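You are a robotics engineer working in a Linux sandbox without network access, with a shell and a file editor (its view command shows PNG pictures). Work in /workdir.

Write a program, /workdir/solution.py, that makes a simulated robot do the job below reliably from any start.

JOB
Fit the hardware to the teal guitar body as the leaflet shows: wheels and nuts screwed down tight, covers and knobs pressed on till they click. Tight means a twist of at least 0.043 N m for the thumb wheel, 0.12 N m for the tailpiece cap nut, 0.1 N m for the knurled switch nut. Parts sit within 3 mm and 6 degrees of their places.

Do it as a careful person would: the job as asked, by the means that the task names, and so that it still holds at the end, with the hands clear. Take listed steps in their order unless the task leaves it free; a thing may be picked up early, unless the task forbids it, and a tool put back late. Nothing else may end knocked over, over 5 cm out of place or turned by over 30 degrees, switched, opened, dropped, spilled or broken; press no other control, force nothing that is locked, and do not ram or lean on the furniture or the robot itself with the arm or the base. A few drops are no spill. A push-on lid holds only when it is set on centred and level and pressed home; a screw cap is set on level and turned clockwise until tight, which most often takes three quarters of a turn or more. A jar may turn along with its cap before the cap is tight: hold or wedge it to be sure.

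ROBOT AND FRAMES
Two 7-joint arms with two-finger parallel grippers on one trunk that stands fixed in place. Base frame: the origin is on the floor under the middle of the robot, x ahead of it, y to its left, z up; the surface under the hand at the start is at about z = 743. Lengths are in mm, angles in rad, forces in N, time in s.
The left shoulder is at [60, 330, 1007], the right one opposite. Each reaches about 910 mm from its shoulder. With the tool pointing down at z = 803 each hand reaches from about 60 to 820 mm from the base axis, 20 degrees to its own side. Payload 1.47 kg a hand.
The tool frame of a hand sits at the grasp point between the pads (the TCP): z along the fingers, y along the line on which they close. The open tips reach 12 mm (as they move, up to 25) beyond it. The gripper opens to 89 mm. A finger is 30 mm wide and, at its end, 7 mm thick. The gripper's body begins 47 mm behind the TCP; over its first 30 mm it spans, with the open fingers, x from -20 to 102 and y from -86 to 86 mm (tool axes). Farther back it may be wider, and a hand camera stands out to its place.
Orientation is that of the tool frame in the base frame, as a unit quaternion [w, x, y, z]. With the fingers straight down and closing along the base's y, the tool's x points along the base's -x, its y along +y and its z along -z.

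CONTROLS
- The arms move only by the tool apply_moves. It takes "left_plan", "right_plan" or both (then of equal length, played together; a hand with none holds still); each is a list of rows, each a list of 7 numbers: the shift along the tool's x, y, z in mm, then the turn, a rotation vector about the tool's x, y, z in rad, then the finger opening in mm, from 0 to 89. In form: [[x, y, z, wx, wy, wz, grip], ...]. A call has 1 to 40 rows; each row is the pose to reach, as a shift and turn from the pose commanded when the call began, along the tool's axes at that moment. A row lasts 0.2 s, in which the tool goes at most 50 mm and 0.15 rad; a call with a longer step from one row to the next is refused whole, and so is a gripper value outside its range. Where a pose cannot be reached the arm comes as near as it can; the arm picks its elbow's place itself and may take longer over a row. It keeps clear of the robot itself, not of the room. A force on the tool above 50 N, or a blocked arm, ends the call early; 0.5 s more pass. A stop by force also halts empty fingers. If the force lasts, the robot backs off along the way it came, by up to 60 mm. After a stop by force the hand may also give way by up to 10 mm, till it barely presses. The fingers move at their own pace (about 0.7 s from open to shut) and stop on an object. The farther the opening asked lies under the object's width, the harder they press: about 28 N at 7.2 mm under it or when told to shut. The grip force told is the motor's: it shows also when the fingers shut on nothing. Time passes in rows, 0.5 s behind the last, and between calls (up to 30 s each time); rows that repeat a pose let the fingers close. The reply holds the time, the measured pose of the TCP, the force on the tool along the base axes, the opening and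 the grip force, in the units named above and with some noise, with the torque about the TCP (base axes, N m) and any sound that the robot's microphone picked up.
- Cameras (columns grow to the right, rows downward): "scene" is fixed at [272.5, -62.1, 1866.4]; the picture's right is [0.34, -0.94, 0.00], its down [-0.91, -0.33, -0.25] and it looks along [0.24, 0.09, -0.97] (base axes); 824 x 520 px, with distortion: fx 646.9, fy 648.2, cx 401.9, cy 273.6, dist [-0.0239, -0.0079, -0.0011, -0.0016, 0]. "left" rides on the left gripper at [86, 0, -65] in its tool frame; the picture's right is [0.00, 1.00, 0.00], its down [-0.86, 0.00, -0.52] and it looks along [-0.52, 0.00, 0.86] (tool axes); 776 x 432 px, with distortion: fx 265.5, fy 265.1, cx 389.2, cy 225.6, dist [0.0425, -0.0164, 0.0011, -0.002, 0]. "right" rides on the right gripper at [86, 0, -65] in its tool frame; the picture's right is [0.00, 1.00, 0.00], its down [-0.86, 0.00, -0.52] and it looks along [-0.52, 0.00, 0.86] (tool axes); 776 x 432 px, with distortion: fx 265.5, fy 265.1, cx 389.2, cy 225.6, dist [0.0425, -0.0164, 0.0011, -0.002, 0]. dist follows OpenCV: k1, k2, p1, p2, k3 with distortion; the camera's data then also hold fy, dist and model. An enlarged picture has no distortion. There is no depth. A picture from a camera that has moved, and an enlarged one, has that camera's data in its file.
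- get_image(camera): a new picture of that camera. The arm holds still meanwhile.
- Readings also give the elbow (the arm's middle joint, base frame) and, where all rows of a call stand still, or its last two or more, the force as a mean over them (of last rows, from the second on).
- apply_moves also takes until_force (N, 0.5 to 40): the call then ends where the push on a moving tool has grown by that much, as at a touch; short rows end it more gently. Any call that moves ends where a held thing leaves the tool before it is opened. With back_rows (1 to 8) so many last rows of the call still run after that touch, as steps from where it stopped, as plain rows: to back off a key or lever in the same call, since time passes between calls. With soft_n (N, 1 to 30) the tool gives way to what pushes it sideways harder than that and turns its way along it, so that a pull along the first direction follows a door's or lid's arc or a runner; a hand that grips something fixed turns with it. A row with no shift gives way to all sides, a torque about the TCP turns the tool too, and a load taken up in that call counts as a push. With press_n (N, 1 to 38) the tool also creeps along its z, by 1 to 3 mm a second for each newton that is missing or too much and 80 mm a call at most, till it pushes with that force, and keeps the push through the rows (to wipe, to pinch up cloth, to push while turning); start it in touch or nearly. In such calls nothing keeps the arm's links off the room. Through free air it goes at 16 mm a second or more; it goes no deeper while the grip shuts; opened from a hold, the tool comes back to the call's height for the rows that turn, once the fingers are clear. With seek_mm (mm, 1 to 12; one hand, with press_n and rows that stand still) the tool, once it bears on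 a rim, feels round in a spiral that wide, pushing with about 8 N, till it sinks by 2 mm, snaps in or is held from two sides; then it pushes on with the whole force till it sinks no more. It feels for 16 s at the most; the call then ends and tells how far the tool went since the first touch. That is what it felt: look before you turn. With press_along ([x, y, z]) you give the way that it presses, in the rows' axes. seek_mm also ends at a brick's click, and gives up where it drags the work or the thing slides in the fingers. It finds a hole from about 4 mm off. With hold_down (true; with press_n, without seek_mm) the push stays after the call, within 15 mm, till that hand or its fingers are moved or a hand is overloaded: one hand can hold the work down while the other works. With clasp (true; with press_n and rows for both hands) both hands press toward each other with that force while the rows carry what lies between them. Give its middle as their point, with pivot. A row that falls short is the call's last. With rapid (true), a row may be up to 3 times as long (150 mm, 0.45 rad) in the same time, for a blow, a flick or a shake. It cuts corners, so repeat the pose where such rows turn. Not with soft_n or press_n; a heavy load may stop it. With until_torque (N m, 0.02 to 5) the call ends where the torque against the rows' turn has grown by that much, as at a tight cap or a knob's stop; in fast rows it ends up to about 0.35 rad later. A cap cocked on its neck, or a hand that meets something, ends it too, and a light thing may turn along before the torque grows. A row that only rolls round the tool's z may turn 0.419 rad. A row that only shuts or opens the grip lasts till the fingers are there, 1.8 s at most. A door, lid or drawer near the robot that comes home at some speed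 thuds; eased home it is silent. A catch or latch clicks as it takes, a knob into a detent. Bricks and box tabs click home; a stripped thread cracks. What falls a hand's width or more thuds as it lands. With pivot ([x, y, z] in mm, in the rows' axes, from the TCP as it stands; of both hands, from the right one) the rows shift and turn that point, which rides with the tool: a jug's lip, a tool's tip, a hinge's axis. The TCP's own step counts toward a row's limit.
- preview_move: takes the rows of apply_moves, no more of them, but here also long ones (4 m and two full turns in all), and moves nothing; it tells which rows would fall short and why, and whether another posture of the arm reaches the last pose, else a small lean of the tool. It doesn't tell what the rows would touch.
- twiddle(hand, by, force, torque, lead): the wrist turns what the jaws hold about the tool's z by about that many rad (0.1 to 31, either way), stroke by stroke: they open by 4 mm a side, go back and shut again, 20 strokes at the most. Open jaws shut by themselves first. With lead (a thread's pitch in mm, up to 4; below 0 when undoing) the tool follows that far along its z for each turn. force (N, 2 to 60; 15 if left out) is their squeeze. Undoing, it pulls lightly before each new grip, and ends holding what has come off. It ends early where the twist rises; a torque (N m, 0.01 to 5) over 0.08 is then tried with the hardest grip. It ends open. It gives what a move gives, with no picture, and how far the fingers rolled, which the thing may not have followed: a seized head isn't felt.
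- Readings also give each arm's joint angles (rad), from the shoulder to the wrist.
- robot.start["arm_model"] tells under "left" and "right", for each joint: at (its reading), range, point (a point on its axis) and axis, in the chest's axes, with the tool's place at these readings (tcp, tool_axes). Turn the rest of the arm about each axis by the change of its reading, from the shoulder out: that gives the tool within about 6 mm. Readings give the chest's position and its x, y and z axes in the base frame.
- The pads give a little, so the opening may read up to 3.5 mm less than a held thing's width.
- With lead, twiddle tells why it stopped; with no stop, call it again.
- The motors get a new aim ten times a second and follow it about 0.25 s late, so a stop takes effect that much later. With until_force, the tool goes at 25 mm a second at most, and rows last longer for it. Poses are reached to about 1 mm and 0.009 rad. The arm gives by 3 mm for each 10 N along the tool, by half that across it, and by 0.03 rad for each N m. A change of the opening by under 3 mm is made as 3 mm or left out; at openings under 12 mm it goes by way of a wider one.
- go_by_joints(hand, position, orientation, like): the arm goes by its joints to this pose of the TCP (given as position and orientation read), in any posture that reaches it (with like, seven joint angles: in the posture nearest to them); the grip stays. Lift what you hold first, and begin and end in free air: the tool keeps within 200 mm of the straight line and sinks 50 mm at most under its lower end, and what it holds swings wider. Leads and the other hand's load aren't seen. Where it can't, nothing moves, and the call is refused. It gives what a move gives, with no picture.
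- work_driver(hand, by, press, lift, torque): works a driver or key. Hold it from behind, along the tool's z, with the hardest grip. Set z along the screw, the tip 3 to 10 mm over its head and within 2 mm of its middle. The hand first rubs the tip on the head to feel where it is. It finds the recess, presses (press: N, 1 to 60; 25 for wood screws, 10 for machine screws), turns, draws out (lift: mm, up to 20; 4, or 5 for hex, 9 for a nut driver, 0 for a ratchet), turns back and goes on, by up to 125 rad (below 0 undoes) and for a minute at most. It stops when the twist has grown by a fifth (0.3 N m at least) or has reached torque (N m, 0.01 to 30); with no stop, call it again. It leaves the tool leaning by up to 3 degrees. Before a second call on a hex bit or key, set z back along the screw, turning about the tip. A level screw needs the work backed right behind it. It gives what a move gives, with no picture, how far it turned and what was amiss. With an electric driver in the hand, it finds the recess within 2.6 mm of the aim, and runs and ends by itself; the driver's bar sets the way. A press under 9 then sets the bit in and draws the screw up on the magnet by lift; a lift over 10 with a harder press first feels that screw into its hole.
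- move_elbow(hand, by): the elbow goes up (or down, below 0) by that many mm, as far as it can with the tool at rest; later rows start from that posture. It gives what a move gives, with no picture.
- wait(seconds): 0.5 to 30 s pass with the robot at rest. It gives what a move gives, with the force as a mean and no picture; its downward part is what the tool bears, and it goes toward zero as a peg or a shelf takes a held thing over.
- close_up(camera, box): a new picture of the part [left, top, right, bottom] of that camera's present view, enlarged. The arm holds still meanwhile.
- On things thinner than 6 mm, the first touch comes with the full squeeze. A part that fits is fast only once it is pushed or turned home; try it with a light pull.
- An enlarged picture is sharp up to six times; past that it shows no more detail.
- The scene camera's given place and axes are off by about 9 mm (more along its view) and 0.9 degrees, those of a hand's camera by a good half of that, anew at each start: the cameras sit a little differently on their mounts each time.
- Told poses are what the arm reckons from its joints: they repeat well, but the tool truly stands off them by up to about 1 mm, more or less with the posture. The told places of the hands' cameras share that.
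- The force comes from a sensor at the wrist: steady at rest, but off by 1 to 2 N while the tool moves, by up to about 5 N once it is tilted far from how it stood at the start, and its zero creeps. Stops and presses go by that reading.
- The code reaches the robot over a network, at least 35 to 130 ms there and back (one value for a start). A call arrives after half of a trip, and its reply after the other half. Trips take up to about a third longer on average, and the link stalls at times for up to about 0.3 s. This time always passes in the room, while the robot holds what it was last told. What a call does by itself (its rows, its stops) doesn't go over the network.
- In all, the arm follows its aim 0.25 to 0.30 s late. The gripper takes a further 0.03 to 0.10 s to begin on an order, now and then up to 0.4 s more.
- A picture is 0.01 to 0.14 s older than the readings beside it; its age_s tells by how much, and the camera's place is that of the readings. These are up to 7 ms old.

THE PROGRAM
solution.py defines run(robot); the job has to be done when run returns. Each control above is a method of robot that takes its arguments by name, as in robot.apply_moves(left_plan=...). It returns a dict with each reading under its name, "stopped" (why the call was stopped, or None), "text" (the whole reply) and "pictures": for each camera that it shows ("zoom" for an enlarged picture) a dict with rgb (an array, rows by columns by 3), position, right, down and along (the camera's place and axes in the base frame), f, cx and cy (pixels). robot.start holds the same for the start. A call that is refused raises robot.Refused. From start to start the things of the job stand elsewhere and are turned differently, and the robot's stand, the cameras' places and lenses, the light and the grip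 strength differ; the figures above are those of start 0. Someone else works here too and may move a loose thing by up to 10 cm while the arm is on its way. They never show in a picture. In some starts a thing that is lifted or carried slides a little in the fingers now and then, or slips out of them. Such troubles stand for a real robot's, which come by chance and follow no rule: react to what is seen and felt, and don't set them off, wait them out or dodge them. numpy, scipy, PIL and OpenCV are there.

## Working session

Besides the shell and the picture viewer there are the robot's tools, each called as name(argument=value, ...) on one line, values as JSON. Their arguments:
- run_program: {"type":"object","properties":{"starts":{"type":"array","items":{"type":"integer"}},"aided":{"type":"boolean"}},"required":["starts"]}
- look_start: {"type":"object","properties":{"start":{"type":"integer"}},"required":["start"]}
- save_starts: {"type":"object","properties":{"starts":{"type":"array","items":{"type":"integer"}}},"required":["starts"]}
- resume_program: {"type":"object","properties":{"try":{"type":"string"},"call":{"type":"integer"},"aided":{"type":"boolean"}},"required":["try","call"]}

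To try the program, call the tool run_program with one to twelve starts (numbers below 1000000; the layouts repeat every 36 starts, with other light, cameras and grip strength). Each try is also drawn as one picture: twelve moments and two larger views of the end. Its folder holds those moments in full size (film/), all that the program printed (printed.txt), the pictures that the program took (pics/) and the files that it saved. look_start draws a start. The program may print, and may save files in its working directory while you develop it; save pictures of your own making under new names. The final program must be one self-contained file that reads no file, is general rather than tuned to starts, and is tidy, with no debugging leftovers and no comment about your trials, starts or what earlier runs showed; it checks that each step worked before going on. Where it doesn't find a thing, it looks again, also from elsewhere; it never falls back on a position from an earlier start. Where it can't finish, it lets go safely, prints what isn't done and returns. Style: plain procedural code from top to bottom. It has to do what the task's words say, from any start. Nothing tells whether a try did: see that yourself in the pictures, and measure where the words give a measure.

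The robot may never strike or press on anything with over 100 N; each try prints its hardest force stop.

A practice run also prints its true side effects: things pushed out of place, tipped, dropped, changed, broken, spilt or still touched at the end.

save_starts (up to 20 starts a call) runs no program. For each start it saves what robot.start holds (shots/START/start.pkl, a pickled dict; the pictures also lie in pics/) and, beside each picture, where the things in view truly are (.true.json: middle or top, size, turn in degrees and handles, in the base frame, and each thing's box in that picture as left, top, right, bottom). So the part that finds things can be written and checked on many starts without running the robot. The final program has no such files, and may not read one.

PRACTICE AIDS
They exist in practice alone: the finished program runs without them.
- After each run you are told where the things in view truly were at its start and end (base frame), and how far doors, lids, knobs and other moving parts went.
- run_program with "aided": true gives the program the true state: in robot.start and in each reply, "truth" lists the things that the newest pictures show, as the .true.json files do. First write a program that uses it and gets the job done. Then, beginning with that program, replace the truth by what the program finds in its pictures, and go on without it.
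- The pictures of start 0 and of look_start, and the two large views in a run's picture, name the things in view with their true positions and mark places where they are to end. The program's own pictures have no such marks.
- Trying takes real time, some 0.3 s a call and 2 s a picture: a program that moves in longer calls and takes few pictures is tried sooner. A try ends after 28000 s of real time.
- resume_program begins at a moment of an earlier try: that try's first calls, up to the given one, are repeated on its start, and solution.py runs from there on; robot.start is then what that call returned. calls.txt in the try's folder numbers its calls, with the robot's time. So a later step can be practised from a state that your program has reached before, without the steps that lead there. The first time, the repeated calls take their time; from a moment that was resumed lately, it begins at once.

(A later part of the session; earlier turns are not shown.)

run_program(starts=[0,1,2,3,4,5,6,7], aided=true)

```text
start 0: the program ran to its end; ended at 482 s after 255 calls; force stops 0; side effects: none; picture: runs/025_start0/film.png
truly, at the start (base frame, mm): saddle bridge middle [675.0, 356.0, 746.0], turned -106.0 degrees; tailpiece middle [629.0, 266.0, 746.0], turned -143.0 degrees; switch ring middle [543.0, 283.0, 756.0], turned -97.0 degrees; soapbar pickup middle [354.0, -321.0, 751.0], turned -94.0 degrees; soapbar pickup middle [491.0, -335.0, 751.0], turned -102.0 degrees; knurled switch nut middle [537.0, 233.0, 756.0], turned -97.0 degrees; soapbar cover middle [556.0, 380.0, 747.0], turned -77.0 degrees; thumb wheel middle [697.0, 200.0, 743.0], turned 56.0 degrees; tailpiece cap nut middle [391.0, 240.0, 747.0], turned 170.0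 degrees; soapbar cover middle [678.0, -356.0, 747.0], turned -79.0 degrees; thumb wheel middle [297.0, -65.0, 743.0], turned -63.0 degrees; tailpiece cap nut middle [759.0, 183.0, 747.0], turned 177.0 degrees; gold knob middle [434.0, 370.0, 747.0], turned 65.0 degrees; black knob middle [383.0, 291.0, 747.0], turned -74.0 degrees; gold knob middle [333.0, 271.0, 747.0], turned -149.0 degrees; black knob middle [322.0, 335.0, 747.0], turned 23.0 degrees
truly, at the end (base frame, mm): saddle bridge middle [490.0, -17.0, 799.0], turned -90.0 degrees; tailpiece middle [629.0, 266.0, 746.0], turned -143.0 degrees; switch ring middle [543.0, 283.0, 756.0], turned -97.0 degrees; soapbar pickup middle [354.0, -321.0, 751.0], turned -94.0 degrees; soapbar pickup middle [491.0, -335.0, 751.0], turned -102.0 degrees; knurled switch nut middle [537.0, 233.0, 756.0], turned -97.0 degrees; soapbar cover middle [556.0, 380.0, 747.0], turned -77.0 degrees; thumb wheel middle [527.0, -17.0, 789.0], turned 26.0 degrees; tailpiece cap nut middle [391.0, 240.0, 747.0], turned 170.0 degrees; soapbar cover middle [678.0, -356.0, 747.0], turned -79.0 degrees; thumb wheel middle [453.0, -17.0, 789.0], turned -20.0 degrees; tailpiece cap nut middle [759.0, 183.0, 747.0], turned 177.0 degrees; gold knob middle [434.0, 370.0, 747.0], turned 65.0 degrees; black knob middle [383.0, 291.0, 747.0], turned -74.0 degrees; gold knob middle [333.0, 271.0, 747.0], turned -149.0 degrees; black knob middle [322.0, 335.0, 747.0], turned 23.0 degrees
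185 181 0 thumb wheel seated 0 [-36.93, 52.94, 3.49] [0.004, 0.013, -0.0]
310 194   tight True [-36.94, 52.96, 0.76] [0.004, 0.005, -0.0]
341 218 1 thumb wheel seated 0 [36.97, 52.9, 3.29] [0.015, -0.005, -0.0]
449 231   tight True [36.97, 52.91, 0.52] [0.014, -0.007, -0.0]
478 254 2 saddle bridge seated 0 [0.02, 52.98, 7.75] [0.016, -0.001, -0.001]

start 1: the program ran to its end; ended at 861 s after 641 calls; force stops 0; side effects: none; picture: runs/025_start1/film.png
truly, at the start (base frame, mm): saddle bridge middle [382.0, 366.0, 746.0], turned 10.0 degrees; tailpiece middle [577.0, 226.0, 746.0], turned -5.0 degrees; switch ring middle [512.0, 256.0, 756.0], turned -82.0 degrees; soapbar pickup middle [332.0, -380.0, 751.0], turned 37.0 degrees; soapbar pickup middle [586.0, -388.0, 751.0], turned 154.0 degrees; knurled switch nut middle [519.0, 207.0, 756.0], turned -82.0 degrees; soapbar cover middle [692.0, 272.0, 747.0], turned -101.0 degrees; thumb wheel middle [353.0, 276.0, 743.0], turned -175.0 degrees; tailpiece cap nut middle [503.0, 317.0, 747.0], turned -177.0 degrees; soapbar cover middle [719.0, -367.0, 747.0], turned -172.0 degrees; thumb wheel middle [485.0, 179.0, 751.0], turned -24.0 degrees; tailpiece cap nut middle [297.0, -111.0, 747.0], turned -57.0 degrees; gold knob middle [584.0, 330.0, 747.0], turned 155.0 degrees; black knob middle [683.0, 63.0, 747.0], turned -156.0 degrees; gold knob middle [326.0, 197.0, 747.0], turned -152.0 degrees; black knob middle [300.0, 250.0, 747.0], turned 11.0 degrees
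truly, at the end (base frame, mm): saddle bridge middle [382.0, 366.0, 746.0], turned 10.0 degrees; tailpiece middle [489.0, -15.0, 794.0], turned -90.0 degrees; switch ring middle [512.0, 256.0, 756.0], turned -82.0 degrees; soapbar pickup middle [332.0, -380.0, 751.0], turned 37.0 degrees; soapbar pickup middle [586.0, -388.0, 751.0], turned 154.0 degrees; knurled switch nut middle [519.0, 207.0, 756.0], turned -82.0 degrees; soapbar cover middle [692.0, 272.0, 747.0], turned -101.0 degrees; thumb wheel middle [353.0, 276.0, 743.0], turned -175.0 degrees; tailpiece cap nut middle [448.0, -14.0, 802.0], turned 61.0 degrees; soapbar cover middle [719.0, -367.0, 747.0], turned -172.0 degrees; thumb wheel middle [485.0, 179.0, 751.0], turned -24.0 degrees; tailpiece cap nut middle [484.0, 68.0, 793.0], turned -89.0 degrees; gold knob middle [584.0, 330.0, 747.0], turned 155.0 degrees; black knob middle [683.0, 63.0, 747.0], turned -156.0 degrees; gold knob middle [326.0, 197.0, 747.0], turned -152.0 degrees; black knob middle [300.0, 250.0, 747.0], turned 11.0 degrees
181 148 3 tailpiece seated 0 [-0.0, 104.86, 2.03] [0.019, 0.009, -0.005]
251 212 4 the left hand was stopped: stopped in row 3 (left hand): the held thing left the tool; the commanded pose is now the measured one
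252 213 the cap nut has slipped out of the fingers
291 243 4 the right hand does not get where it should
315 263 4 cap nut seated 0 [-40.95, 104.89, 16.22] [0.003, 0.012, -0.0]
570 289   tight False [-41.0, 104.96, 9.25] [-0.001, 0.005, -0.0]
631 374 5 no hand can get at the cap nut
673 417 5 the cap nut is not where it was
CRASH Stuck('the cap nut is not to be found') [('run', 1743), ('go', 1753), ('one', 1760), ('find', 1197)]

start 2: the program ran to its end; ended at 501 s after 562 calls; force stops 0; side effects: none; picture: runs/025_start2/film.png
truly, at the start (base frame, mm): saddle bridge middle [544.0, 213.0, 746.0], turned 1.0 degrees; tailpiece middle [671.0, 61.0, 746.0], turned 1.0 degrees; switch ring middle [458.0, 250.0, 756.0], turned -91.0 degrees; soapbar pickup middle [304.0, -396.0, 751.0], turned -82.0 degrees; soapbar pickup middle [425.0, -379.0, 751.0], turned -85.0 degrees; knurled switch nut middle [457.0, 200.0, 756.0], turned -91.0 degrees; soapbar cover middle [737.0, 158.0, 747.0], turned -15.0 degrees; thumb wheel middle [459.0, 150.0, 743.0], turned 143.0 degrees; tailpiece cap nut middle [305.0, 239.0, 747.0], turned -106.0 degrees; soapbar cover middle [610.0, -383.0, 747.0], turned -73.0 degrees; thumb wheel middle [304.0, 320.0, 743.0], turned -26.0 degrees; tailpiece cap nut middle [526.0, 369.0, 747.0], turned 137.0 degrees; gold knob middle [354.0, 309.0, 747.0], turned 84.0 degrees; black knob middle [556.0, 318.0, 747.0], turned -167.0 degrees; gold knob middle [265.0, 192.0, 747.0], turned 171.0 degrees; black knob middle [312.0, 199.0, 747.0], turned -9.0 degrees
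truly, at the end (base frame, mm): saddle bridge middle [544.0, 213.0, 746.0], turned 1.0 degrees; tailpiece middle [671.0, 61.0, 746.0], turned 1.0 degrees; switch ring middle [518.0, -216.0, 786.0], turned -91.0 degrees; soapbar pickup middle [425.0, -379.0, 751.0], turned -85.0 degrees; knurled switch nut middle [518.0, -216.0, 796.0], turned -144.0 degrees; soapbar cover middle [737.0, 158.0, 747.0], turned -15.0 degrees; thumb wheel middle [459.0, 150.0, 743.0], turned 143.0 degrees; tailpiece cap nut middle [305.0, 239.0, 747.0], turned -106.0 degrees; soapbar cover middle [610.0, -383.0, 747.0], turned -73.0 degrees; thumb wheel middle [304.0, 320.0, 743.0], turned -26.0 degrees; tailpiece cap nut middle [526.0, 369.0, 747.0], turned 137.0 degrees; gold knob middle [354.0, 309.0, 747.0], turned 84.0 degrees; black knob middle [556.0, 318.0, 747.0], turned -167.0 degrees; gold knob middle [265.0, 192.0, 747.0], turned 171.0 degrees; black knob middle [312.0, 199.0, 747.0], turned -9.0 degrees; guitar hardware leaflet middle [805.0, -136.0, 873.0], turned -93.0 degrees
190 186 6 switch ring seated 0 [82.08, -94.29, 0.37] [-0.002, 0.001, 0.0]
302 266 7 the switch nut does not go on
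314 277 7 the switch nut has slipped out of the fingers
CRASH Stuck('the switch nut is not to be found') [('run', 1743), ('go', 1753), ('one', 1760), ('find', 1197)]

start 3: the program ran to its end; ended at 305 s after 278 calls; force stops 0; side effects: none; picture: runs/025_start3/film.png
truly, at the start (base frame, mm): saddle bridge middle [635.0, 209.0, 746.0], turned 9.0 degrees; tailpiece middle [656.0, 323.0, 746.0], turned -21.0 degrees; switch ring middle [577.0, 238.0, 756.0], turned -85.0 degrees; soapbar pickup middle [423.0, -389.0, 751.0], turned -81.0 degrees; soapbar pickup middle [542.0, -389.0, 751.0], turned -92.0 degrees; knurled switch nut middle [582.0, 188.0, 756.0], turned -85.0 degrees; soapbar cover middle [691.0, 209.0, 747.0], turned -12.0 degrees; thumb wheel middle [401.0, 190.0, 743.0], turned -116.0 degrees; tailpiece cap nut middle [351.0, 166.0, 747.0], turned -108.0 degrees; soapbar cover middle [766.0, -402.0, 747.0], turned -65.0 degrees; thumb wheel middle [448.0, 195.0, 743.0], turned 124.0 degrees; tailpiece cap nut middle [400.0, 242.0, 747.0], turned -99.0 degrees; gold knob middle [481.0, 306.0, 747.0], turned 147.0 degrees; black knob middle [356.0, 261.0, 747.0], turned 58.0 degrees; gold knob middle [541.0, 329.0, 747.0], turned -26.0 degrees; black knob middle [368.0, 321.0, 747.0], turned 141.0 degrees
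truly, at the end (base frame, mm): saddle bridge middle [635.0, 209.0, 746.0], turned 9.0 degrees; tailpiece middle [656.0, 323.0, 746.0], turned -21.0 degrees; switch ring middle [577.0, 238.0, 756.0], turned -85.0 degrees; soapbar pickup middle [423.0, -389.0, 751.0], turned -81.0 degrees; soapbar pickup middle [540.0, -121.0, 786.0], turned -90.0 degrees; knurled switch nut middle [582.0, 188.0, 756.0], turned -85.0 degrees; soapbar cover middle [540.0, -121.0, 793.0], turned -90.0 degrees; thumb wheel middle [401.0, 190.0, 743.0], turned -116.0 degrees; tailpiece cap nut middle [351.0, 166.0, 747.0], turned -108.0 degrees; soapbar cover middle [766.0, -402.0, 747.0], turned -65.0 degrees; thumb wheel middle [448.0, 195.0, 743.0], turned 124.0 degrees; tailpiece cap nut middle [400.0, 242.0, 747.0], turned -99.0 degrees; gold knob middle [481.0, 306.0, 747.0], turned 147.0 degrees; black knob middle [356.0, 261.0, 747.0], turned 58.0 degrees; gold knob middle [433.0, 28.0, 794.0], turned -75.0 degrees; black knob middle [468.0, 66.0, 794.0], turned 106.0 degrees
195 193 8 pickup seated 0 [-0.05, -0.06, -9.47] [0.023, 0.006, -0.0]
235 222 10 cover seated 1 [0.07, -0.13, 0.68] [0.033, 0.004, -0.001]
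267 248 12 black knob seated 1 [-71.97, 186.07, 2.28] [-0.002, 0.009, -0.0]
301 277 13 gold knob seated 1 [-106.98, 147.9, 2.76] [0.007, 0.01, -0.0]

start 4: the program ran to its end; ended at 495 s after 291 calls; force stops 0; side effects: none; picture: runs/025_start4/film.png
truly, at the start (base frame, mm): saddle bridge middle [729.0, 242.0, 746.0], turned -158.0 degrees; tailpiece middle [446.0, 340.0, 746.0], turned 93.0 degrees; switch ring middle [571.0, 237.0, 756.0], turned -90.0 degrees; soapbar pickup middle [388.0, -395.0, 751.0], turned 126.0 degrees; soapbar pickup middle [543.0, -378.0, 751.0], turned -98.0 degrees; knurled switch nut middle [571.0, 187.0, 756.0], turned -90.0 degrees; soapbar cover middle [645.0, 373.0, 747.0], turned 1.0 degrees; thumb wheel middle [508.0, 143.0, 743.0], turned -97.0 degrees; tailpiece cap nut middle [439.0, 188.0, 747.0], turned -117.0 degrees; soapbar cover middle [673.0, -394.0, 747.0], turned -58.0 degrees; thumb wheel middle [677.0, 197.0, 743.0], turned -143.0 degrees; tailpiece cap nut middle [441.0, 381.0, 747.0], turned 47.0 degrees; gold knob middle [438.0, 291.0, 747.0], turned 130.0 degrees; black knob middle [347.0, -41.0, 747.0], turned 18.0 degrees; gold knob middle [393.0, 217.0, 747.0], turned 144.0 degrees; black knob middle [373.0, 285.0, 747.0], turned -150.0 degrees
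truly, at the end (base frame, mm): saddle bridge middle [540.0, -67.0, 799.0], turned -90.0 degrees; tailpiece middle [446.0, 340.0, 746.0], turned 93.0 degrees; switch ring middle [571.0, 237.0, 756.0], turned -90.0 degrees; soapbar pickup middle [388.0, -395.0, 751.0], turned 126.0 degrees; soapbar pickup middle [543.0, -378.0, 751.0], turned -98.0 degrees; knurled switch nut middle [571.0, 187.0, 756.0], turned -90.0 degrees; soapbar cover middle [645.0, 373.0, 747.0], turned 1.0 degrees; thumb wheel middle [503.0, -67.0, 789.0], turned -156.0 degrees; tailpiece cap nut middle [439.0, 188.0, 747.0], turned -117.0 degrees; soapbar cover middle [673.0, -394.0, 747.0], turned -58.0 degrees; thumb wheel middle [577.0, -67.0, 789.0], turned -173.0 degrees; tailpiece cap nut middle [441.0, 381.0, 747.0], turned 47.0 degrees; gold knob middle [438.0, 291.0, 747.0], turned 130.0 degrees; black knob middle [347.0, -41.0, 747.0], turned 18.0 degrees; gold knob middle [393.0, 217.0, 747.0], turned 144.0 degrees; black knob middle [373.0, 285.0, 747.0], turned -150.0 degrees
182 190 0 the fingers shut to 10.8 mm, which is not the thumb wheel
208 214 0 thumb wheel seated 0 [-36.96, 52.95, 3.47] [0.002, 0.004, -0.0]
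317 227   tight True [-36.95, 52.96, 0.78] [0.003, 0.005, -0.0]
351 254 1 thumb wheel seated 0 [36.99, 52.93, 3.49] [0.01, -0.011, -0.0]
466 269   tight True [36.98, 52.94, 0.69] [0.011, -0.011, -0.0]
491 290 2 saddle bridge seated 0 [0.01, 52.91, 8.24] [0.023, 0.011, 0.008]

start 5: the program ran to its end; ended at 688 s after 631 calls; force stops 0; side effects: none; picture: runs/025_start5/film.png
truly, at the start (base frame, mm): saddle bridge middle [634.0, 266.0, 746.0], turned -27.0 degrees; tailpiece middle [521.0, 404.0, 746.0], turned -24.0 degrees; switch ring middle [561.0, 286.0, 756.0], turned -89.0 degrees; soapbar pickup middle [425.0, -328.0, 751.0], turned 76.0 degrees; soapbar pickup middle [531.0, -331.0, 751.0], turned -91.0 degrees; knurled switch nut middle [562.0, 236.0, 756.0], turned -89.0 degrees; soapbar cover middle [749.0, 257.0, 747.0], turned 132.0 degrees; thumb wheel middle [390.0, 226.0, 743.0], turned -127.0 degrees; tailpiece cap nut middle [677.0, 345.0, 747.0], turned -37.0 degrees; soapbar cover middle [642.0, -339.0, 747.0], turned -117.0 degrees; thumb wheel middle [379.0, 267.0, 743.0], turned 22.0 degrees; tailpiece cap nut middle [772.0, 178.0, 747.0], turned 39.0 degrees; gold knob middle [429.0, 285.0, 747.0], turned 22.0 degrees; black knob middle [446.0, 360.0, 747.0], turned 63.0 degrees; gold knob middle [374.0, 345.0, 747.0], turned -156.0 degrees; black knob middle [652.0, 411.0, 747.0], turned -122.0 degrees
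truly, at the end (base frame, mm): saddle bridge middle [634.0, 266.0, 746.0], turned -27.0 degrees; tailpiece middle [538.0, 35.0, 794.0], turned -90.0 degrees; switch ring middle [561.0, 286.0, 756.0], turned -89.0 degrees; soapbar pickup middle [425.0, -328.0, 751.0], turned 76.0 degrees; soapbar pickup middle [531.0, -331.0, 751.0], turned -91.0 degrees; knurled switch nut middle [562.0, 236.0, 756.0], turned -89.0 degrees; soapbar cover middle [749.0, 257.0, 747.0], turned 132.0 degrees; thumb wheel middle [390.0, 226.0, 743.0], turned -127.0 degrees; tailpiece cap nut middle [677.0, 345.0, 747.0], turned -37.0 degrees; soapbar cover middle [642.0, -339.0, 747.0], turned -117.0 degrees; thumb wheel middle [379.0, 267.0, 743.0], turned 22.0 degrees; tailpiece cap nut middle [579.0, 35.0, 808.0], turned 1.0 degrees; gold knob middle [429.0, 285.0, 747.0], turned 22.0 degrees; black knob middle [466.0, 115.0, 794.0], turned 32.0 degrees; gold knob middle [374.0, 345.0, 747.0], turned -156.0 degrees; black knob middle [652.0, 411.0, 747.0], turned -122.0 degrees
204 191 3 tailpiece seated 0 [-0.02, 104.84, 3.51] [0.023, -0.008, 0.001]
284 264 4 the cap nut does not go on
352 330 4 the cap nut does not go on
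412 391 4 the cap nut does not go on
507 472 5 the cap nut does not go on
581 541 5 the cap nut does not go on
648 604 5 the cap nut has slipped out of the fingers
684 630 12 black knob seated 1 [-71.99, 185.82, 1.96] [0.022, -0.0, 0.0]

start 6: the program ran to its end; ended at 486 s after 347 calls; force stops 0; side effects: none; picture: runs/025_start6/film.png
truly, at the start (base frame, mm): saddle bridge middle [594.0, 247.0, 746.0], turned 164.0 degrees; tailpiece middle [398.0, 377.0, 746.0], turned 105.0 degrees; switch ring middle [470.0, 232.0, 756.0], turned -94.0 degrees; soapbar pickup middle [287.0, -392.0, 751.0], turned -107.0 degrees; soapbar pickup middle [416.0, -379.0, 751.0], turned -5.0 degrees; knurled switch nut middle [466.0, 182.0, 756.0], turned -94.0 degrees; soapbar cover middle [728.0, 149.0, 747.0], turned 110.0 degrees; thumb wheel middle [534.0, 205.0, 743.0], turned 126.0 degrees; tailpiece cap nut middle [379.0, 196.0, 755.0], turned -132.0 degrees; soapbar cover middle [501.0, -390.0, 747.0], turned -115.0 degrees; thumb wheel middle [534.0, 304.0, 743.0], turned 13.0 degrees; tailpiece cap nut middle [528.0, 156.0, 747.0], turned -62.0 degrees; gold knob middle [273.0, 281.0, 747.0], turned -58.0 degrees; black knob middle [264.0, 183.0, 747.0], turned -103.0 degrees; gold knob middle [318.0, 164.0, 747.0], turned -90.0 degrees; black knob middle [615.0, 172.0, 747.0], turned -7.0 degrees
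truly, at the end (base frame, mm): saddle bridge middle [594.0, 247.0, 746.0], turned 164.0 degrees; tailpiece middle [398.0, 377.0, 746.0], turned 105.0 degrees; switch ring middle [521.0, -214.0, 786.0], turned -79.0 degrees; soapbar pickup middle [440.0, -210.0, 786.0], turned -90.0 degrees; soapbar pickup middle [440.0, -120.0, 786.0], turned 90.0 degrees; knurled switch nut middle [522.0, -214.0, 790.0], turned -136.0 degrees; soapbar cover middle [728.0, 149.0, 747.0], turned 110.0 degrees; thumb wheel middle [534.0, 205.0, 743.0], turned 126.0 degrees; tailpiece cap nut middle [379.0, 196.0, 755.0], turned -132.0 degrees; soapbar cover middle [501.0, -390.0, 747.0], turned -115.0 degrees; thumb wheel middle [534.0, 304.0, 743.0], turned 13.0 degrees; tailpiece cap nut middle [528.0, 156.0, 747.0], turned -62.0 degrees; gold knob middle [273.0, 281.0, 747.0], turned -58.0 degrees; black knob middle [264.0, 183.0, 747.0], turned -103.0 degrees; gold knob middle [318.0, 164.0, 747.0], turned -90.0 degrees; black knob middle [615.0, 172.0, 747.0], turned -7.0 degrees
189 191 6 switch ring seated 0 [82.01, -94.01, 0.33] [-0.001, 0.001, 0.0]
216 214 7 switch nut seated 0 [82.06, -94.15, 7.73] [0.008, 0.011, -0.0]
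396 231   tight True [82.05, -94.17, 1.64] [0.01, 0.005, 0.0]
426 255 8 pickup seated 0 [-0.02, -0.06, -9.35] [0.018, 0.007, -0.001]
482 346 9 pickup seated 0 [-0.05, -90.06, -9.11] [0.018, 0.005, 0.004]

start 7: the program ran to its end; ended at 301 s after 265 calls; force stops 0; side effects: none; picture: runs/025_start7/film.png
truly, at the start (base frame, mm): saddle bridge middle [591.0, 282.0, 746.0], turned -1.0 degrees; tailpiece middle [608.0, 378.0, 746.0], turned -88.0 degrees; switch ring middle [509.0, 286.0, 756.0], turned -85.0 degrees; soapbar pickup middle [373.0, -347.0, 751.0], turned -73.0 degrees; soapbar pickup middle [480.0, -346.0, 751.0], turned -85.0 degrees; knurled switch nut middle [513.0, 236.0, 756.0], turned -85.0 degrees; soapbar cover middle [758.0, 221.0, 747.0], turned 42.0 degrees; thumb wheel middle [313.0, 358.0, 743.0], turned -98.0 degrees; tailpiece cap nut middle [373.0, 363.0, 747.0], turned -71.0 degrees; soapbar cover middle [623.0, -336.0, 747.0], turned -83.0 degrees; thumb wheel middle [421.0, 292.0, 751.0], turned -51.0 degrees; tailpiece cap nut middle [346.0, 310.0, 747.0], turned 41.0 degrees; gold knob middle [426.0, 378.0, 747.0], turned 21.0 degrees; black knob middle [297.0, 64.0, 747.0], turned -147.0 degrees; gold knob middle [374.0, 223.0, 747.0], turned -74.0 degrees; black knob middle [323.0, 252.0, 747.0], turned 123.0 degrees
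truly, at the end (base frame, mm): saddle bridge middle [591.0, 282.0, 746.0], turned -1.0 degrees; tailpiece middle [608.0, 378.0, 746.0], turned -88.0 degrees; switch ring middle [509.0, 286.0, 756.0], turned -85.0 degrees; soapbar pickup middle [490.0, -70.0, 786.0], turned -90.0 degrees; soapbar pickup middle [480.0, -346.0, 751.0], turned -85.0 degrees; knurled switch nut middle [513.0, 236.0, 756.0], turned -85.0 degrees; soapbar cover middle [758.0, 221.0, 747.0], turned 42.0 degrees; thumb wheel middle [313.0, 358.0, 743.0], turned -98.0 degrees; tailpiece cap nut middle [373.0, 363.0, 747.0], turned -71.0 degrees; soapbar cover middle [490.0, -70.0, 793.0], turned -90.0 degrees; thumb wheel middle [421.0, 292.0, 751.0], turned -51.0 degrees; tailpiece cap nut middle [346.0, 310.0, 747.0], turned 41.0 degrees; gold knob middle [383.0, 78.0, 794.0], turned -29.0 degrees; black knob middle [297.0, 64.0, 747.0], turned -147.0 degrees; gold knob middle [374.0, 223.0, 747.0], turned -74.0 degrees; black knob middle [418.0, 116.0, 794.0], turned 108.0 degrees
194 184 8 pickup seated 0 [-0.06, -0.0, -9.34] [-0.002, 0.004, 0.005]
229 212 10 cover seated 1 [0.08, 0.12, 0.43] [-0.031, 0.004, 0.002]
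260 237 12 black knob seated 1 [-72.04, 186.05, 2.08] [-0.002, -0.004, -0.0]
297 264 13 gold knob seated 1 [-106.99, 147.9, 2.65] [0.01, 0.007, -0.0]
```

```bash
cd /workdir; grep -n -E "CHECKPOINT|ease_down|twiddle|inspect|PRINT" runs/025_start1/trace.txt | grep -v -E "close_up|get_image|hand_over|lower" | sed -E 's/ M \[[^]]*\]//; s/ gap -?[0-9]+//; s/, /,/g' | cut -c1-210 | sed -n 2,44p
```

```text
83:   > ease_down True [0.48,104.92,2.7] [0.001,0.002,3.138]
90:   > inspect tailpiece share 0.61 [-0.0,104.86,2.03] [0.019,0.009,-0.005] TRUTH [('lpiece',[491.0,-15.0,794.0],-90.0,0,[788.0,800.0])]
91:PRINT 3 tailpiece seated 0 [-0.0,104.86,2.03] [0.019,0.009,-0.005]
92:CHECKPOINT 4 cap nut 148
117:   > ease_down False [-41.18,104.96,15.33] [0.005,-0.004,2.877]
126:   > ease_down False [-41.42,105.09,15.75] [0.002,-0.003,2.879]
135:   > ease_down False [-40.51,104.9,15.54] [-0.007,0.005,2.887]
146:   > ease_down False [-41.35,105.16,15.32] [-0.007,-0.005,2.885]
154:196 234.5 apply_m l ease_down<seat<one [441.6,-12.3,832.6] F [3.8,-3.4,-1.8] w 16.8 hd 2.88 j3/7 0.436 0.714 
156:   > ease_down False [-40.92,105.42,20.44] [-0.017,0.011,2.882]
166:206 245.2 apply_m l ease_down<seat<one [444.3,-13.5,833.0] F [-5.0,3.2,3.3] w 16.3 hd 2.88 j3/7 0.431 0.71 
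168:   > ease_down False [-41.94,105.45,15.39] [0.013,-0.019,2.875]
175:PRINT 4 the left hand was stopped: stopped in row 3 (left hand): the held thing left the tool; the commanded pose is now the measured one
177:PRINT the cap nut has slipped out of the fingers
205:235 282.8 apply_m r ease_down<seat<one [446.4,-17.0,826.0] F [0.0,1.0,0.6] w 16.8 hd -2.36 j3/7 0.07 -0.293 
207:   > ease_down False [-40.81,105.71,17.66] [0.009,0.002,-2.358]
216:PRINT 4 the right hand does not get where it should
231:255 305.4 apply_m r ease_down<seat<one [441.5,-15.0,819.2] F [0.0,1.0,-0.3] w 16.3 hd -3.14 j3/7 -0.068 0.597 
233:257 307.5 apply_m r ease_down<seat<one [441.4,-14.9,819.4] F [4.7,2.0,-1.1] w 16.3 hd -3.14 j3/7 -0.068 0.6 
235:   > ease_down True [-43.85,105.15,14.47] [-0.009,-0.008,3.141]
242:   > inspect cap nut share 0.65 [-40.95,104.89,16.22] [0.003,0.012,-0.0] TRUTH [('ap nut',[448.0,-14.0,808.0],104.0,0,[800.0,815.0]),('ap nut',[445.0,-14.0,823.0],-88.0,85,[812.0,835.0])]
243:PRINT 4 cap nut seated 0 [-40.95,104.89,16.22] [0.003,0.012,-0.0]
246:266 338.5 twiddle r screw<one [449.9,-16.7,836.0] F [-0.1,0.6,0.6] w 30.7 hd 0.53 j3/7 -0.712 3.06 fingers rolled: 6.283 | strokes: 3
248:268 363.0 twiddle r screw<one [449.5,-14.0,835.7] F [0.1,0.3,0.1] w 30.7 hd 0.52 j3/7 -0.726 3.061 fingers rolled: 6.283 | strokes: 3
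250:270 387.7 twiddle r screw<one [448.9,-14.8,835.1] F [0.0,0.7,0.2] w 30.7 hd 0.52 j3/7 -0.724 3.061 fingers rolled: 6.283 | strokes: 3
252:272 412.8 twiddle r screw<one [449.4,-13.2,834.6] F [-0.1,0.8,0.6] w 30.4 hd 0.52 j3/7 -0.723 3.063 fingers rolled: 6.283 | strokes: 3
254:274 437.8 twiddle r screw<one [448.6,-15.0,834.6] F [0.4,1.3,0.3] w 30.1 hd 0.52 j3/7 -0.721 3.065 fingers rolled: 6.283 | strokes: 3
256:276 462.5 twiddle r screw<one [449.7,-14.6,833.0] F [-0.1,0.8,0.0] w 25.6 hd 0.52 j3/7 -0.705 3.061 fingers rolled: 6.283 | strokes: 3
258:278 487.2 twiddle r screw<one [449.2,-14.9,831.9] F [0.2,0.9,0.3] w 25.6 hd 0.52 j3/7 -0.702 3.058 fingers rolled: 6.283 | strokes: 3
260:280 512.3 twiddle r screw<one [449.0,-14.9,830.8] F [-0.5,1.0,0.0] w 25.6 hd 0.52 j3/7 -0.714 3.06 fingers rolled: 6.283 | strokes: 3
262:282 537.0 twiddle r screw<one [449.1,-14.3,829.7] F [0.4,0.9,0.1] w 25.6 hd 0.62 j3/7 -0.438 3.058 fingers rolled: 6.283 | strokes: 3
264:284 561.1 twiddle r screw<one [448.9,-15.0,828.5] F [0.4,0.5,0.5] w 25.6 hd 0.52 j3/7 -0.7 3.06 fingers rolled: 6.283 | strokes: 3
271:   > inspect cap nut share 0.94 [-41.0,104.96,9.25] [-0.001,0.005,-0.0] TRUTH [('ap nut',[448.0,-14.0,802.0],61.0,0,[794.0,809.0])]
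272:PRINT   tight False [-41.0,104.96,9.25] [-0.001,0.005,-0.0]
273:CHECKPOINT 5 cap nut 289
285:PRINT 5 no hand can get at the cap nut
294:PRINT 5 the cap nut is not where it was
```

```bash
cd /workdir && ./tr 025_start1 160 190 190 | grep -v -E "pause|rise"; echo; ./tr 025_start1 208 213 200
```

```text
   > aim share 0.78 hand [-0.15,0.06,29.3] [-0.001,0.0,0.0] body [490.15,-120.33,785.64] [-0.001,-0.0,0.002] part-on-body [-42.01,105.24,29.93] [0.001,-0.0,2.877]
161 198.2 l settle_on [449.1,-15.1,834.8] F [-0.1,-0.5,0.0] w 16.8 
   > aim share 0.80 hand [-0.19,0.04,29.3] [-0.001,-0.003,0.0] body [490.4,-120.04,785.63] [-0.001,-0.0,0.002] part-on-body [-41.29,105.0,20.03] [0.005,-0.001,2.877]
163 199.5 l settle_on [449.1,-15.1,832.5] F [-0.2,-0.1,0.0] w 16.8 
164 200.8 l lower [449.2,-15.2,830.1] F [0.0,0.0,0.2] w 16.8 r3 TOUCH
165 202.1 l lower [449.2,-15.2,830.1] F [0.0,-0.2,0.4] w 16.8 r3 TOUCH
166 203.3 l lower [449.2,-15.2,830.1] F [0.1,-0.3,0.4] w 16.8 r3 TOUCH
   > ease_down False [-41.18,104.96,15.33] [0.005,-0.004,2.877]
168 205.5 l settle_on [448.9,-15.0,834.2] F [-0.2,-0.3,-0.4] w 16.8 
   > aim share 0.78 hand [-0.07,0.07,29.38] [-0.001,-0.001,0.0] body [490.44,-120.13,785.63] [-0.001,-0.0,0.002] part-on-body [-41.27,104.99,19.35] [-0.007,0.006,2.887]
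170 206.8 l settle_on [448.9,-15.1,831.8] F [-0.2,-0.1,-0.1] w 16.8 
171 208.0 l lower [448.8,-15.1,830.6] F [0.3,-0.4,0.3] w 16.8 r3 TOUCH
172 209.3 l lower [448.8,-15.1,830.6] F [0.3,-0.3,0.8] w 16.8 r3 TOUCH
173 210.5 l lower [448.9,-15.1,830.6] F [0.3,-0.2,0.5] w 16.8 r3 TOUCH
   > ease_down False [-41.42,105.09,15.75] [0.002,-0.003,2.879]
175 212.6 l settle_on [449.8,-15.1,834.4] F [0.2,-0.2,0.2] w 16.8 
   > aim share 0.78 hand [0.0,0.05,29.49] [-0.001,-0.001,0.0] body [490.46,-120.14,785.64] [-0.001,-0.0,0.002] part-on-body [-40.46,105.09,19.43] [0.002,-0.004,2.875]
177 213.9 l settle_on [450.0,-15.0,832.7] F [0.0,-0.2,-0.1] w 16.8 
178 215.2 l lower [449.6,-15.1,830.5] F [-0.2,-0.3,0.6] w 16.8 r3 TOUCH
179 216.5 l lower [449.6,-15.1,830.5] F [-0.1,-0.3,0.8] w 16.8 r3 TOUCH
180 217.7 l lower [449.6,-15.1,830.5] F [0.0,-0.4,0.7] w 16.8 r3 TOUCH
   > ease_down False [-40.51,104.9,15.54] [-0.007,0.005,2.887]
182 219.9 l settle_on [449.5,-15.2,835.3] F [-0.2,-0.2,0.2] w 16.8 
   > aim share 0.75 hand [-0.69,0.12,29.6] [-0.001,-0.007,0.0] body [490.41,-120.14,785.64] [-0.001,-0.0,0.002] part-on-body [-41.41,105.05,20.22] [0.01,-0.003,2.877]
184 221.2 l settle_on [449.5,-14.9,832.6] F [0.1,-0.4,0.0] w 16.8 
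185 222.5 l settle_on [449.5,-14.9,832.6] F [-0.2,-0.2,0.0] w 16.8 
186 223.8 l settle_on [449.4,-15.1,832.5] F [0.1,-0.4,0.0] w 16.8 
187 225.0 l lower [449.2,-15.0,830.4] F [-0.3,-0.2,0.6] w 16.8 r3 TOUCH
188 226.3 l lower [449.2,-15.1,830.4] F [-0.2,-0.3,0.6] w 16.8 r3 TOUCH
189 227.5 l lower [449.2,-15.1,830.4] F [-0.3,-0.1,0.4] w 16.8 r3 TOUCH
   > ease_down False [-41.35,105.16,15.32] [-0.007,-0.005,2.885]

208 247.5 l rise [444.6,-13.6,832.8] F [-2.4,2.1,-3.9] w 16.3 
209 248.6 l settle_on [445.8,-12.3,834.3] F [-1.8,1.0,-15.5] w 16.8 
   > aim share 0.92 hand [-3.0,0.13,33.22] [-0.009,-0.119,-0.0] body [490.57,-118.43,785.65] [-0.001,-0.0,0.002] part-on-body [-43.58,106.05,15.48] [-0.001,0.0,2.879]
211 250.0 l settle_on [449.5,-12.1,835.2] F [-2.4,2.7,-14.8] w 16.3 
212 251.0 l settle_on [452.1,-16.3,844.0] F [0.1,-0.4,0.5] w 9.1 r3 the held thing left the tool; the commanded pose is now the measured one
PRINT 4 the left hand was stopped: r3 the held thing left the tool; the commanded pose is now the measured one
213 252.1 l pause [451.9,-16.5,844.1] F [0.0,-0.2,0.4] w 9.1 
PRINT the cap nut has slipped out of the fingers
```

```bash
cd /workdir && ./tr 025_start1 190 207 150 | grep -v -E "aim"; echo; ./tr 025_start5 585 605 150 | grep -v aim; echo;  grep -E "ease_down (T|F)|twiddle" runs/025_start6/trace.txt | sed -E 's/ M \[[^]]*\]//; s/ gap -?[0-9]+//; s/, /,/g' | cut -c1-200; grep -E "ease_down (T|F)" runs/025_start2/trace.txt | cut -c1-100
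```

```text
190 228.6 l rise [448.9,-14.9,830.9] F [2.7,-3.3,-8.1] w 16.8 
191 229.7 l settle_on [448.6,-14.8,832.6] F [3.1,-3.2,-11.8] w 16.8 
193 231.1 l settle_on [445.3,-14.2,832.4] F [8.1,-4.8,-7.1] w 16.8 
194 232.4 l settle_on [441.7,-12.4,832.7] F [6.5,-4.6,-3.9] w 16.8 
195 233.6 l lower [441.7,-12.4,832.7] F [0.6,0.0,0.1] w 16.8 r3 TOUCH
196 234.5 l ease_down [441.6,-12.3,832.6] F [3.8,-3.4,-1.8] w 16.8 
197 235.8 l lower [441.6,-12.3,832.6] F [2.3,-1.9,-0.6] w 16.8 r3 TOUCH
   > ease_down False [-40.92,105.42,20.44] [-0.017,0.011,2.882]
198 236.7 l rise [441.6,-12.3,832.7] F [4.3,-3.8,-1.6] w 16.8 
199 237.8 l settle_on [441.7,-12.4,832.7] F [0.7,-0.7,0.1] w 16.8 
201 239.2 l settle_on [441.9,-12.6,832.7] F [-3.5,1.9,-1.0] w 16.8 
202 240.5 l settle_on [442.4,-12.7,833.0] F [-9.1,4.4,-1.8] w 16.3 
203 241.8 l settle_on [442.9,-12.8,833.2] F [-9.9,4.7,-1.3] w 16.3 
204 243.1 l settle_on [443.6,-13.0,833.0] F [-8.9,5.2,-1.6] w 16.3 
205 244.3 l lower [444.2,-13.3,833.0] F [0.4,-0.4,0.2] w 16.3 r3 TOUCH
206 245.2 l ease_down [444.3,-13.5,833.0] F [-5.0,3.2,3.3] w 16.3 
207 246.4 l lower [444.6,-13.5,832.8] F [-1.7,1.7,1.2] w 16.3 r3 TOUCH
   > ease_down False [-41.94,105.45,15.39] [0.013,-0.019,2.875]

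585 626.8 r settle_on [580.1,34.2,838.3] F [0.5,1.0,-0.7] w 16.5 
586 628.0 r settle_on [579.9,34.5,837.7] F [0.5,1.3,-1.0] w 16.5 
587 629.3 r lower [579.5,34.6,836.2] F [0.2,1.4,-0.6] w 16.5 r3 TOUCH
588 630.5 r lower [579.5,34.6,836.2] F [0.3,1.1,-0.7] w 16.5 r3 TOUCH
589 631.7 r lower [579.5,34.6,836.2] F [0.4,1.0,-0.4] w 16.5 r3 TOUCH
   > ease_down False [40.89,104.35,15.75] [0.002,-0.002,-2.617]
590 632.9 r rise [580.0,34.2,840.1] F [0.4,1.1,-0.6] w 16.5 
591 634.0 r settle_on [579.9,34.6,840.2] F [0.3,1.1,-0.8] w 16.5 
593 635.3 r settle_on [580.4,35.1,838.5] F [0.3,1.2,-1.1] w 16.5 
594 636.5 r lower [579.7,35.0,836.1] F [0.4,1.2,-0.6] w 16.5 r3 TOUCH
595 637.7 r lower [579.7,35.0,836.1] F [0.4,1.3,-0.4] w 16.5 r3 TOUCH
596 639.0 r lower [579.7,35.0,836.1] F [0.6,1.2,-0.4] w 16.5 r3 TOUCH
   > ease_down False [41.14,105.13,15.47] [0.001,-0.001,-2.615]
597 640.2 r rise [580.3,33.8,840.1] F [0.4,1.0,-0.8] w 16.5 
598 641.2 r settle_on [578.9,34.6,840.6] F [0.5,0.8,-0.8] w 16.5 
600 642.5 r settle_on [578.6,35.4,838.6] F [0.2,0.7,-0.7] w 16.5 
601 643.8 r settle_on [578.2,34.7,838.4] F [0.4,0.8,-0.8] w 16.5 
602 645.0 r settle_on [579.1,34.9,838.5] F [0.4,1.1,-0.7] w 16.5 
603 646.3 r settle_on [578.0,35.7,838.9] F [0.1,1.0,-0.7] w 16.5 
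604 647.5 r lower [579.8,34.6,840.3] F [1.0,0.2,2.1] w 9.2 r3 TOUCH
PRINT 5 the cap nut has slipped out of the fingers
CHECKPOINT 12 black knob 604
605 651.8 r travel [429.1,-330.6,1267.1] F [0.1,1.2,-0.7] w 8.8 

   > ease_down True [81.75,-93.6,2.69] [0.009,-0.004,-2.879]
   > ease_down True [82.24,-94.09,7.66] [-0.001,0.004,-2.879]
217 246.8 twiddle r screw<one [520.1,-213.7,818.1] F [0.4,0.0,-0.4] w 29.7 hd -2.88 j3/7 0.161 0.051 fingers rolled: 6.283 | strokes: 4
219 274.4 twiddle r screw<one [521.3,-213.8,817.4] F [0.3,-0.1,-0.3] w 29.1 hd -2.88 j3/7 0.143 0.012 fingers rolled: 6.283 | strokes: 4
221 302.6 twiddle r screw<one [521.2,-213.6,816.5] F [0.3,-0.2,-0.4] w 29.1 hd -2.88 j3/7 0.127 0.03 fingers rolled: 6.283 | strokes: 4
223 330.4 twiddle r screw<one [521.5,-213.5,815.2] F [0.2,0.1,-0.2] w 29.1 hd -2.88 j3/7 0.124 0.019 fingers rolled: 6.283 | strokes: 4
225 358.6 twiddle r screw<one [521.3,-213.5,814.9] F [0.2,0.1,-0.5] w 29.1 hd -2.88 j3/7 0.12 0.016 fingers rolled: 6.283 | strokes: 4
227 393.1 twiddle r screw<one [521.7,-213.4,814.1] F [0.1,0.1,-0.5] w 29.7 hd -2.87 j3/7 0.12 0.009 fingers rolled: 5.934 | strokes: 5 | stopped: the twist at the wrist rose to the torque asked for
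   > ease_down True [-0.03,-0.21,-9.2] [0.004,0.008,3.141]
   > ease_down True [-0.16,-90.28,-8.98] [-0.007,-0.0,-3.137]
   > ease_down True [82.22, -94.34, 3.06] [-0.002, -0.001, -2.877]
   > ease_down False [82.05, -93.96, 7.98] [0.001, -0.005, -2.878]
   > ease_down False [82.24, -93.94, 8.23] [0.001, 0.01, -2.878]
   > ease_down False [82.54, -93.63, 8.58] [0.001, 0.005, -2.878]
   > ease_down False [82.22, -94.0, 8.28] [-0.002, 0.001, -2.88]
   > ease_down False [82.84, -93.8, 8.54] [-0.004, -0.002, -2.878]
   > ease_down False [82.6, -93.77, 8.7] [0.006, -0.003, -2.884]
   > ease_down False [83.06, -93.95, 8.95] [0.003, -0.002, -2.884]
   > ease_down False [81.47, -94.51, 10.11] [-0.003, 0.001, -2.88]
```

```bash
cd /workdir; ./tr 025_start4 178 196 170; echo; ./tr 025_start6 255 326 150 | head -20
```

```text
181 169.4 l travel [430.4,330.2,1270.2] F [0.1,-0.3,0.0] w 88.8 
182 174.2 r travel [508.7,141.7,815.2] F [0.8,0.2,0.3] w 40.8 
   > approach thumb wheel right cost 21 pitch 0 opening 30.6 [508.46,142.12,740.78] [0.024,0.024,0.0]
   > see_again thumb wheel change 5.43 clear 0.92 [508.48,144.78,743.61] [0.033,-0.006,-0.0]
184 175.8 r settle_on [508.7,143.7,782.1] F [0.7,0.2,0.3] w 30.8 
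   > see_again thumb wheel change 0.72 clear 0.97 [508.59,144.99,743.05] [0.031,-0.005,-0.0]
186 177.0 r settle_on [508.8,144.0,778.8] F [0.6,0.2,0.4] w 30.8 
187 178.4 r lower [509.2,144.1,771.8] F [0.5,0.3,0.4] w 30.8 
188 179.6 r pause [509.1,144.0,772.7] F [0.7,-0.3,3.6] w 10.8 
189 180.6 r pause [508.9,144.0,772.7] F [0.4,0.0,3.3] w 10.8 
190 182.2 r pause [508.7,143.9,772.6] F [0.6,0.2,0.5] w 30.8 
PRINT 0 the fingers shut to 10.8 mm,which is not the thumb wheel
191 183.5 r rise [508.7,143.8,784.4] F [0.7,0.1,0.2] w 30.8 
192 185.1 r travel [509.1,144.5,816.0] F [0.6,0.3,0.3] w 40.8 
   > approach thumb wheel right cost 16 pitch 0 opening 30.6 [508.59,144.99,743.05] [0.031,-0.005,-0.0]
   > see_again thumb wheel change 2.38 clear 0.97 [507.4,144.49,742.16] [0.019,-0.016,-0.0]
194 186.9 r settle_on [507.2,144.5,780.2] F [0.6,0.2,0.4] w 30.8 
   > see_again thumb wheel change 1.64 clear 0.97 [507.07,145.24,742.77] [0.025,-0.005,0.0]
196 188.1 r settle_on [507.5,144.4,778.0] F [0.6,0.1,0.3] w 30.8 

   > inspect pickup share 0.99 [-0.02,-0.06,-9.35] [0.018,0.007,-0.001] TRUTH [('pickup',[440.0,-120.0,786.0],90.0,0,[775.0,797.0])]
PRINT 8 pickup seated 0 [-0.02,-0.06,-9.35] [0.018,0.007,-0.001]
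CHECKPOINT 9 pickup 255
256 428.4 r travel [439.4,-119.3,960.2] F [0.4,0.1,-0.5] w 88.5 
286 441.5 r travel [510.0,-189.7,959.5] F [0.3,0.3,-0.5] w 88.5 
321 458.0 r travel [283.9,-394.6,826.7] F [0.2,0.0,-0.5] w 52.5 
   > approach pickup right cost 24 pitch -0.15 opening 43 [284.92,-393.84,738.91] [0.001,-0.004,2.855]
   > see_again pickup change 2.96 clear 0.89 [286.39,-391.57,739.5] [0.004,-0.0,2.853]
323 459.5 r settle_on [286.0,-391.1,791.3] F [0.2,0.0,-0.5] w 42.3 
   > see_again pickup change 0.41 clear 0.89 [286.64,-391.5,739.64] [0.006,-0.001,2.855]
325 460.6 r settle_on [286.9,-391.7,790.4] F [0.3,0.1,-0.3] w 42.3 
326 462.4 r lower [286.7,-391.7,778.8] F [0.2,0.0,-0.4] w 42.3 
```

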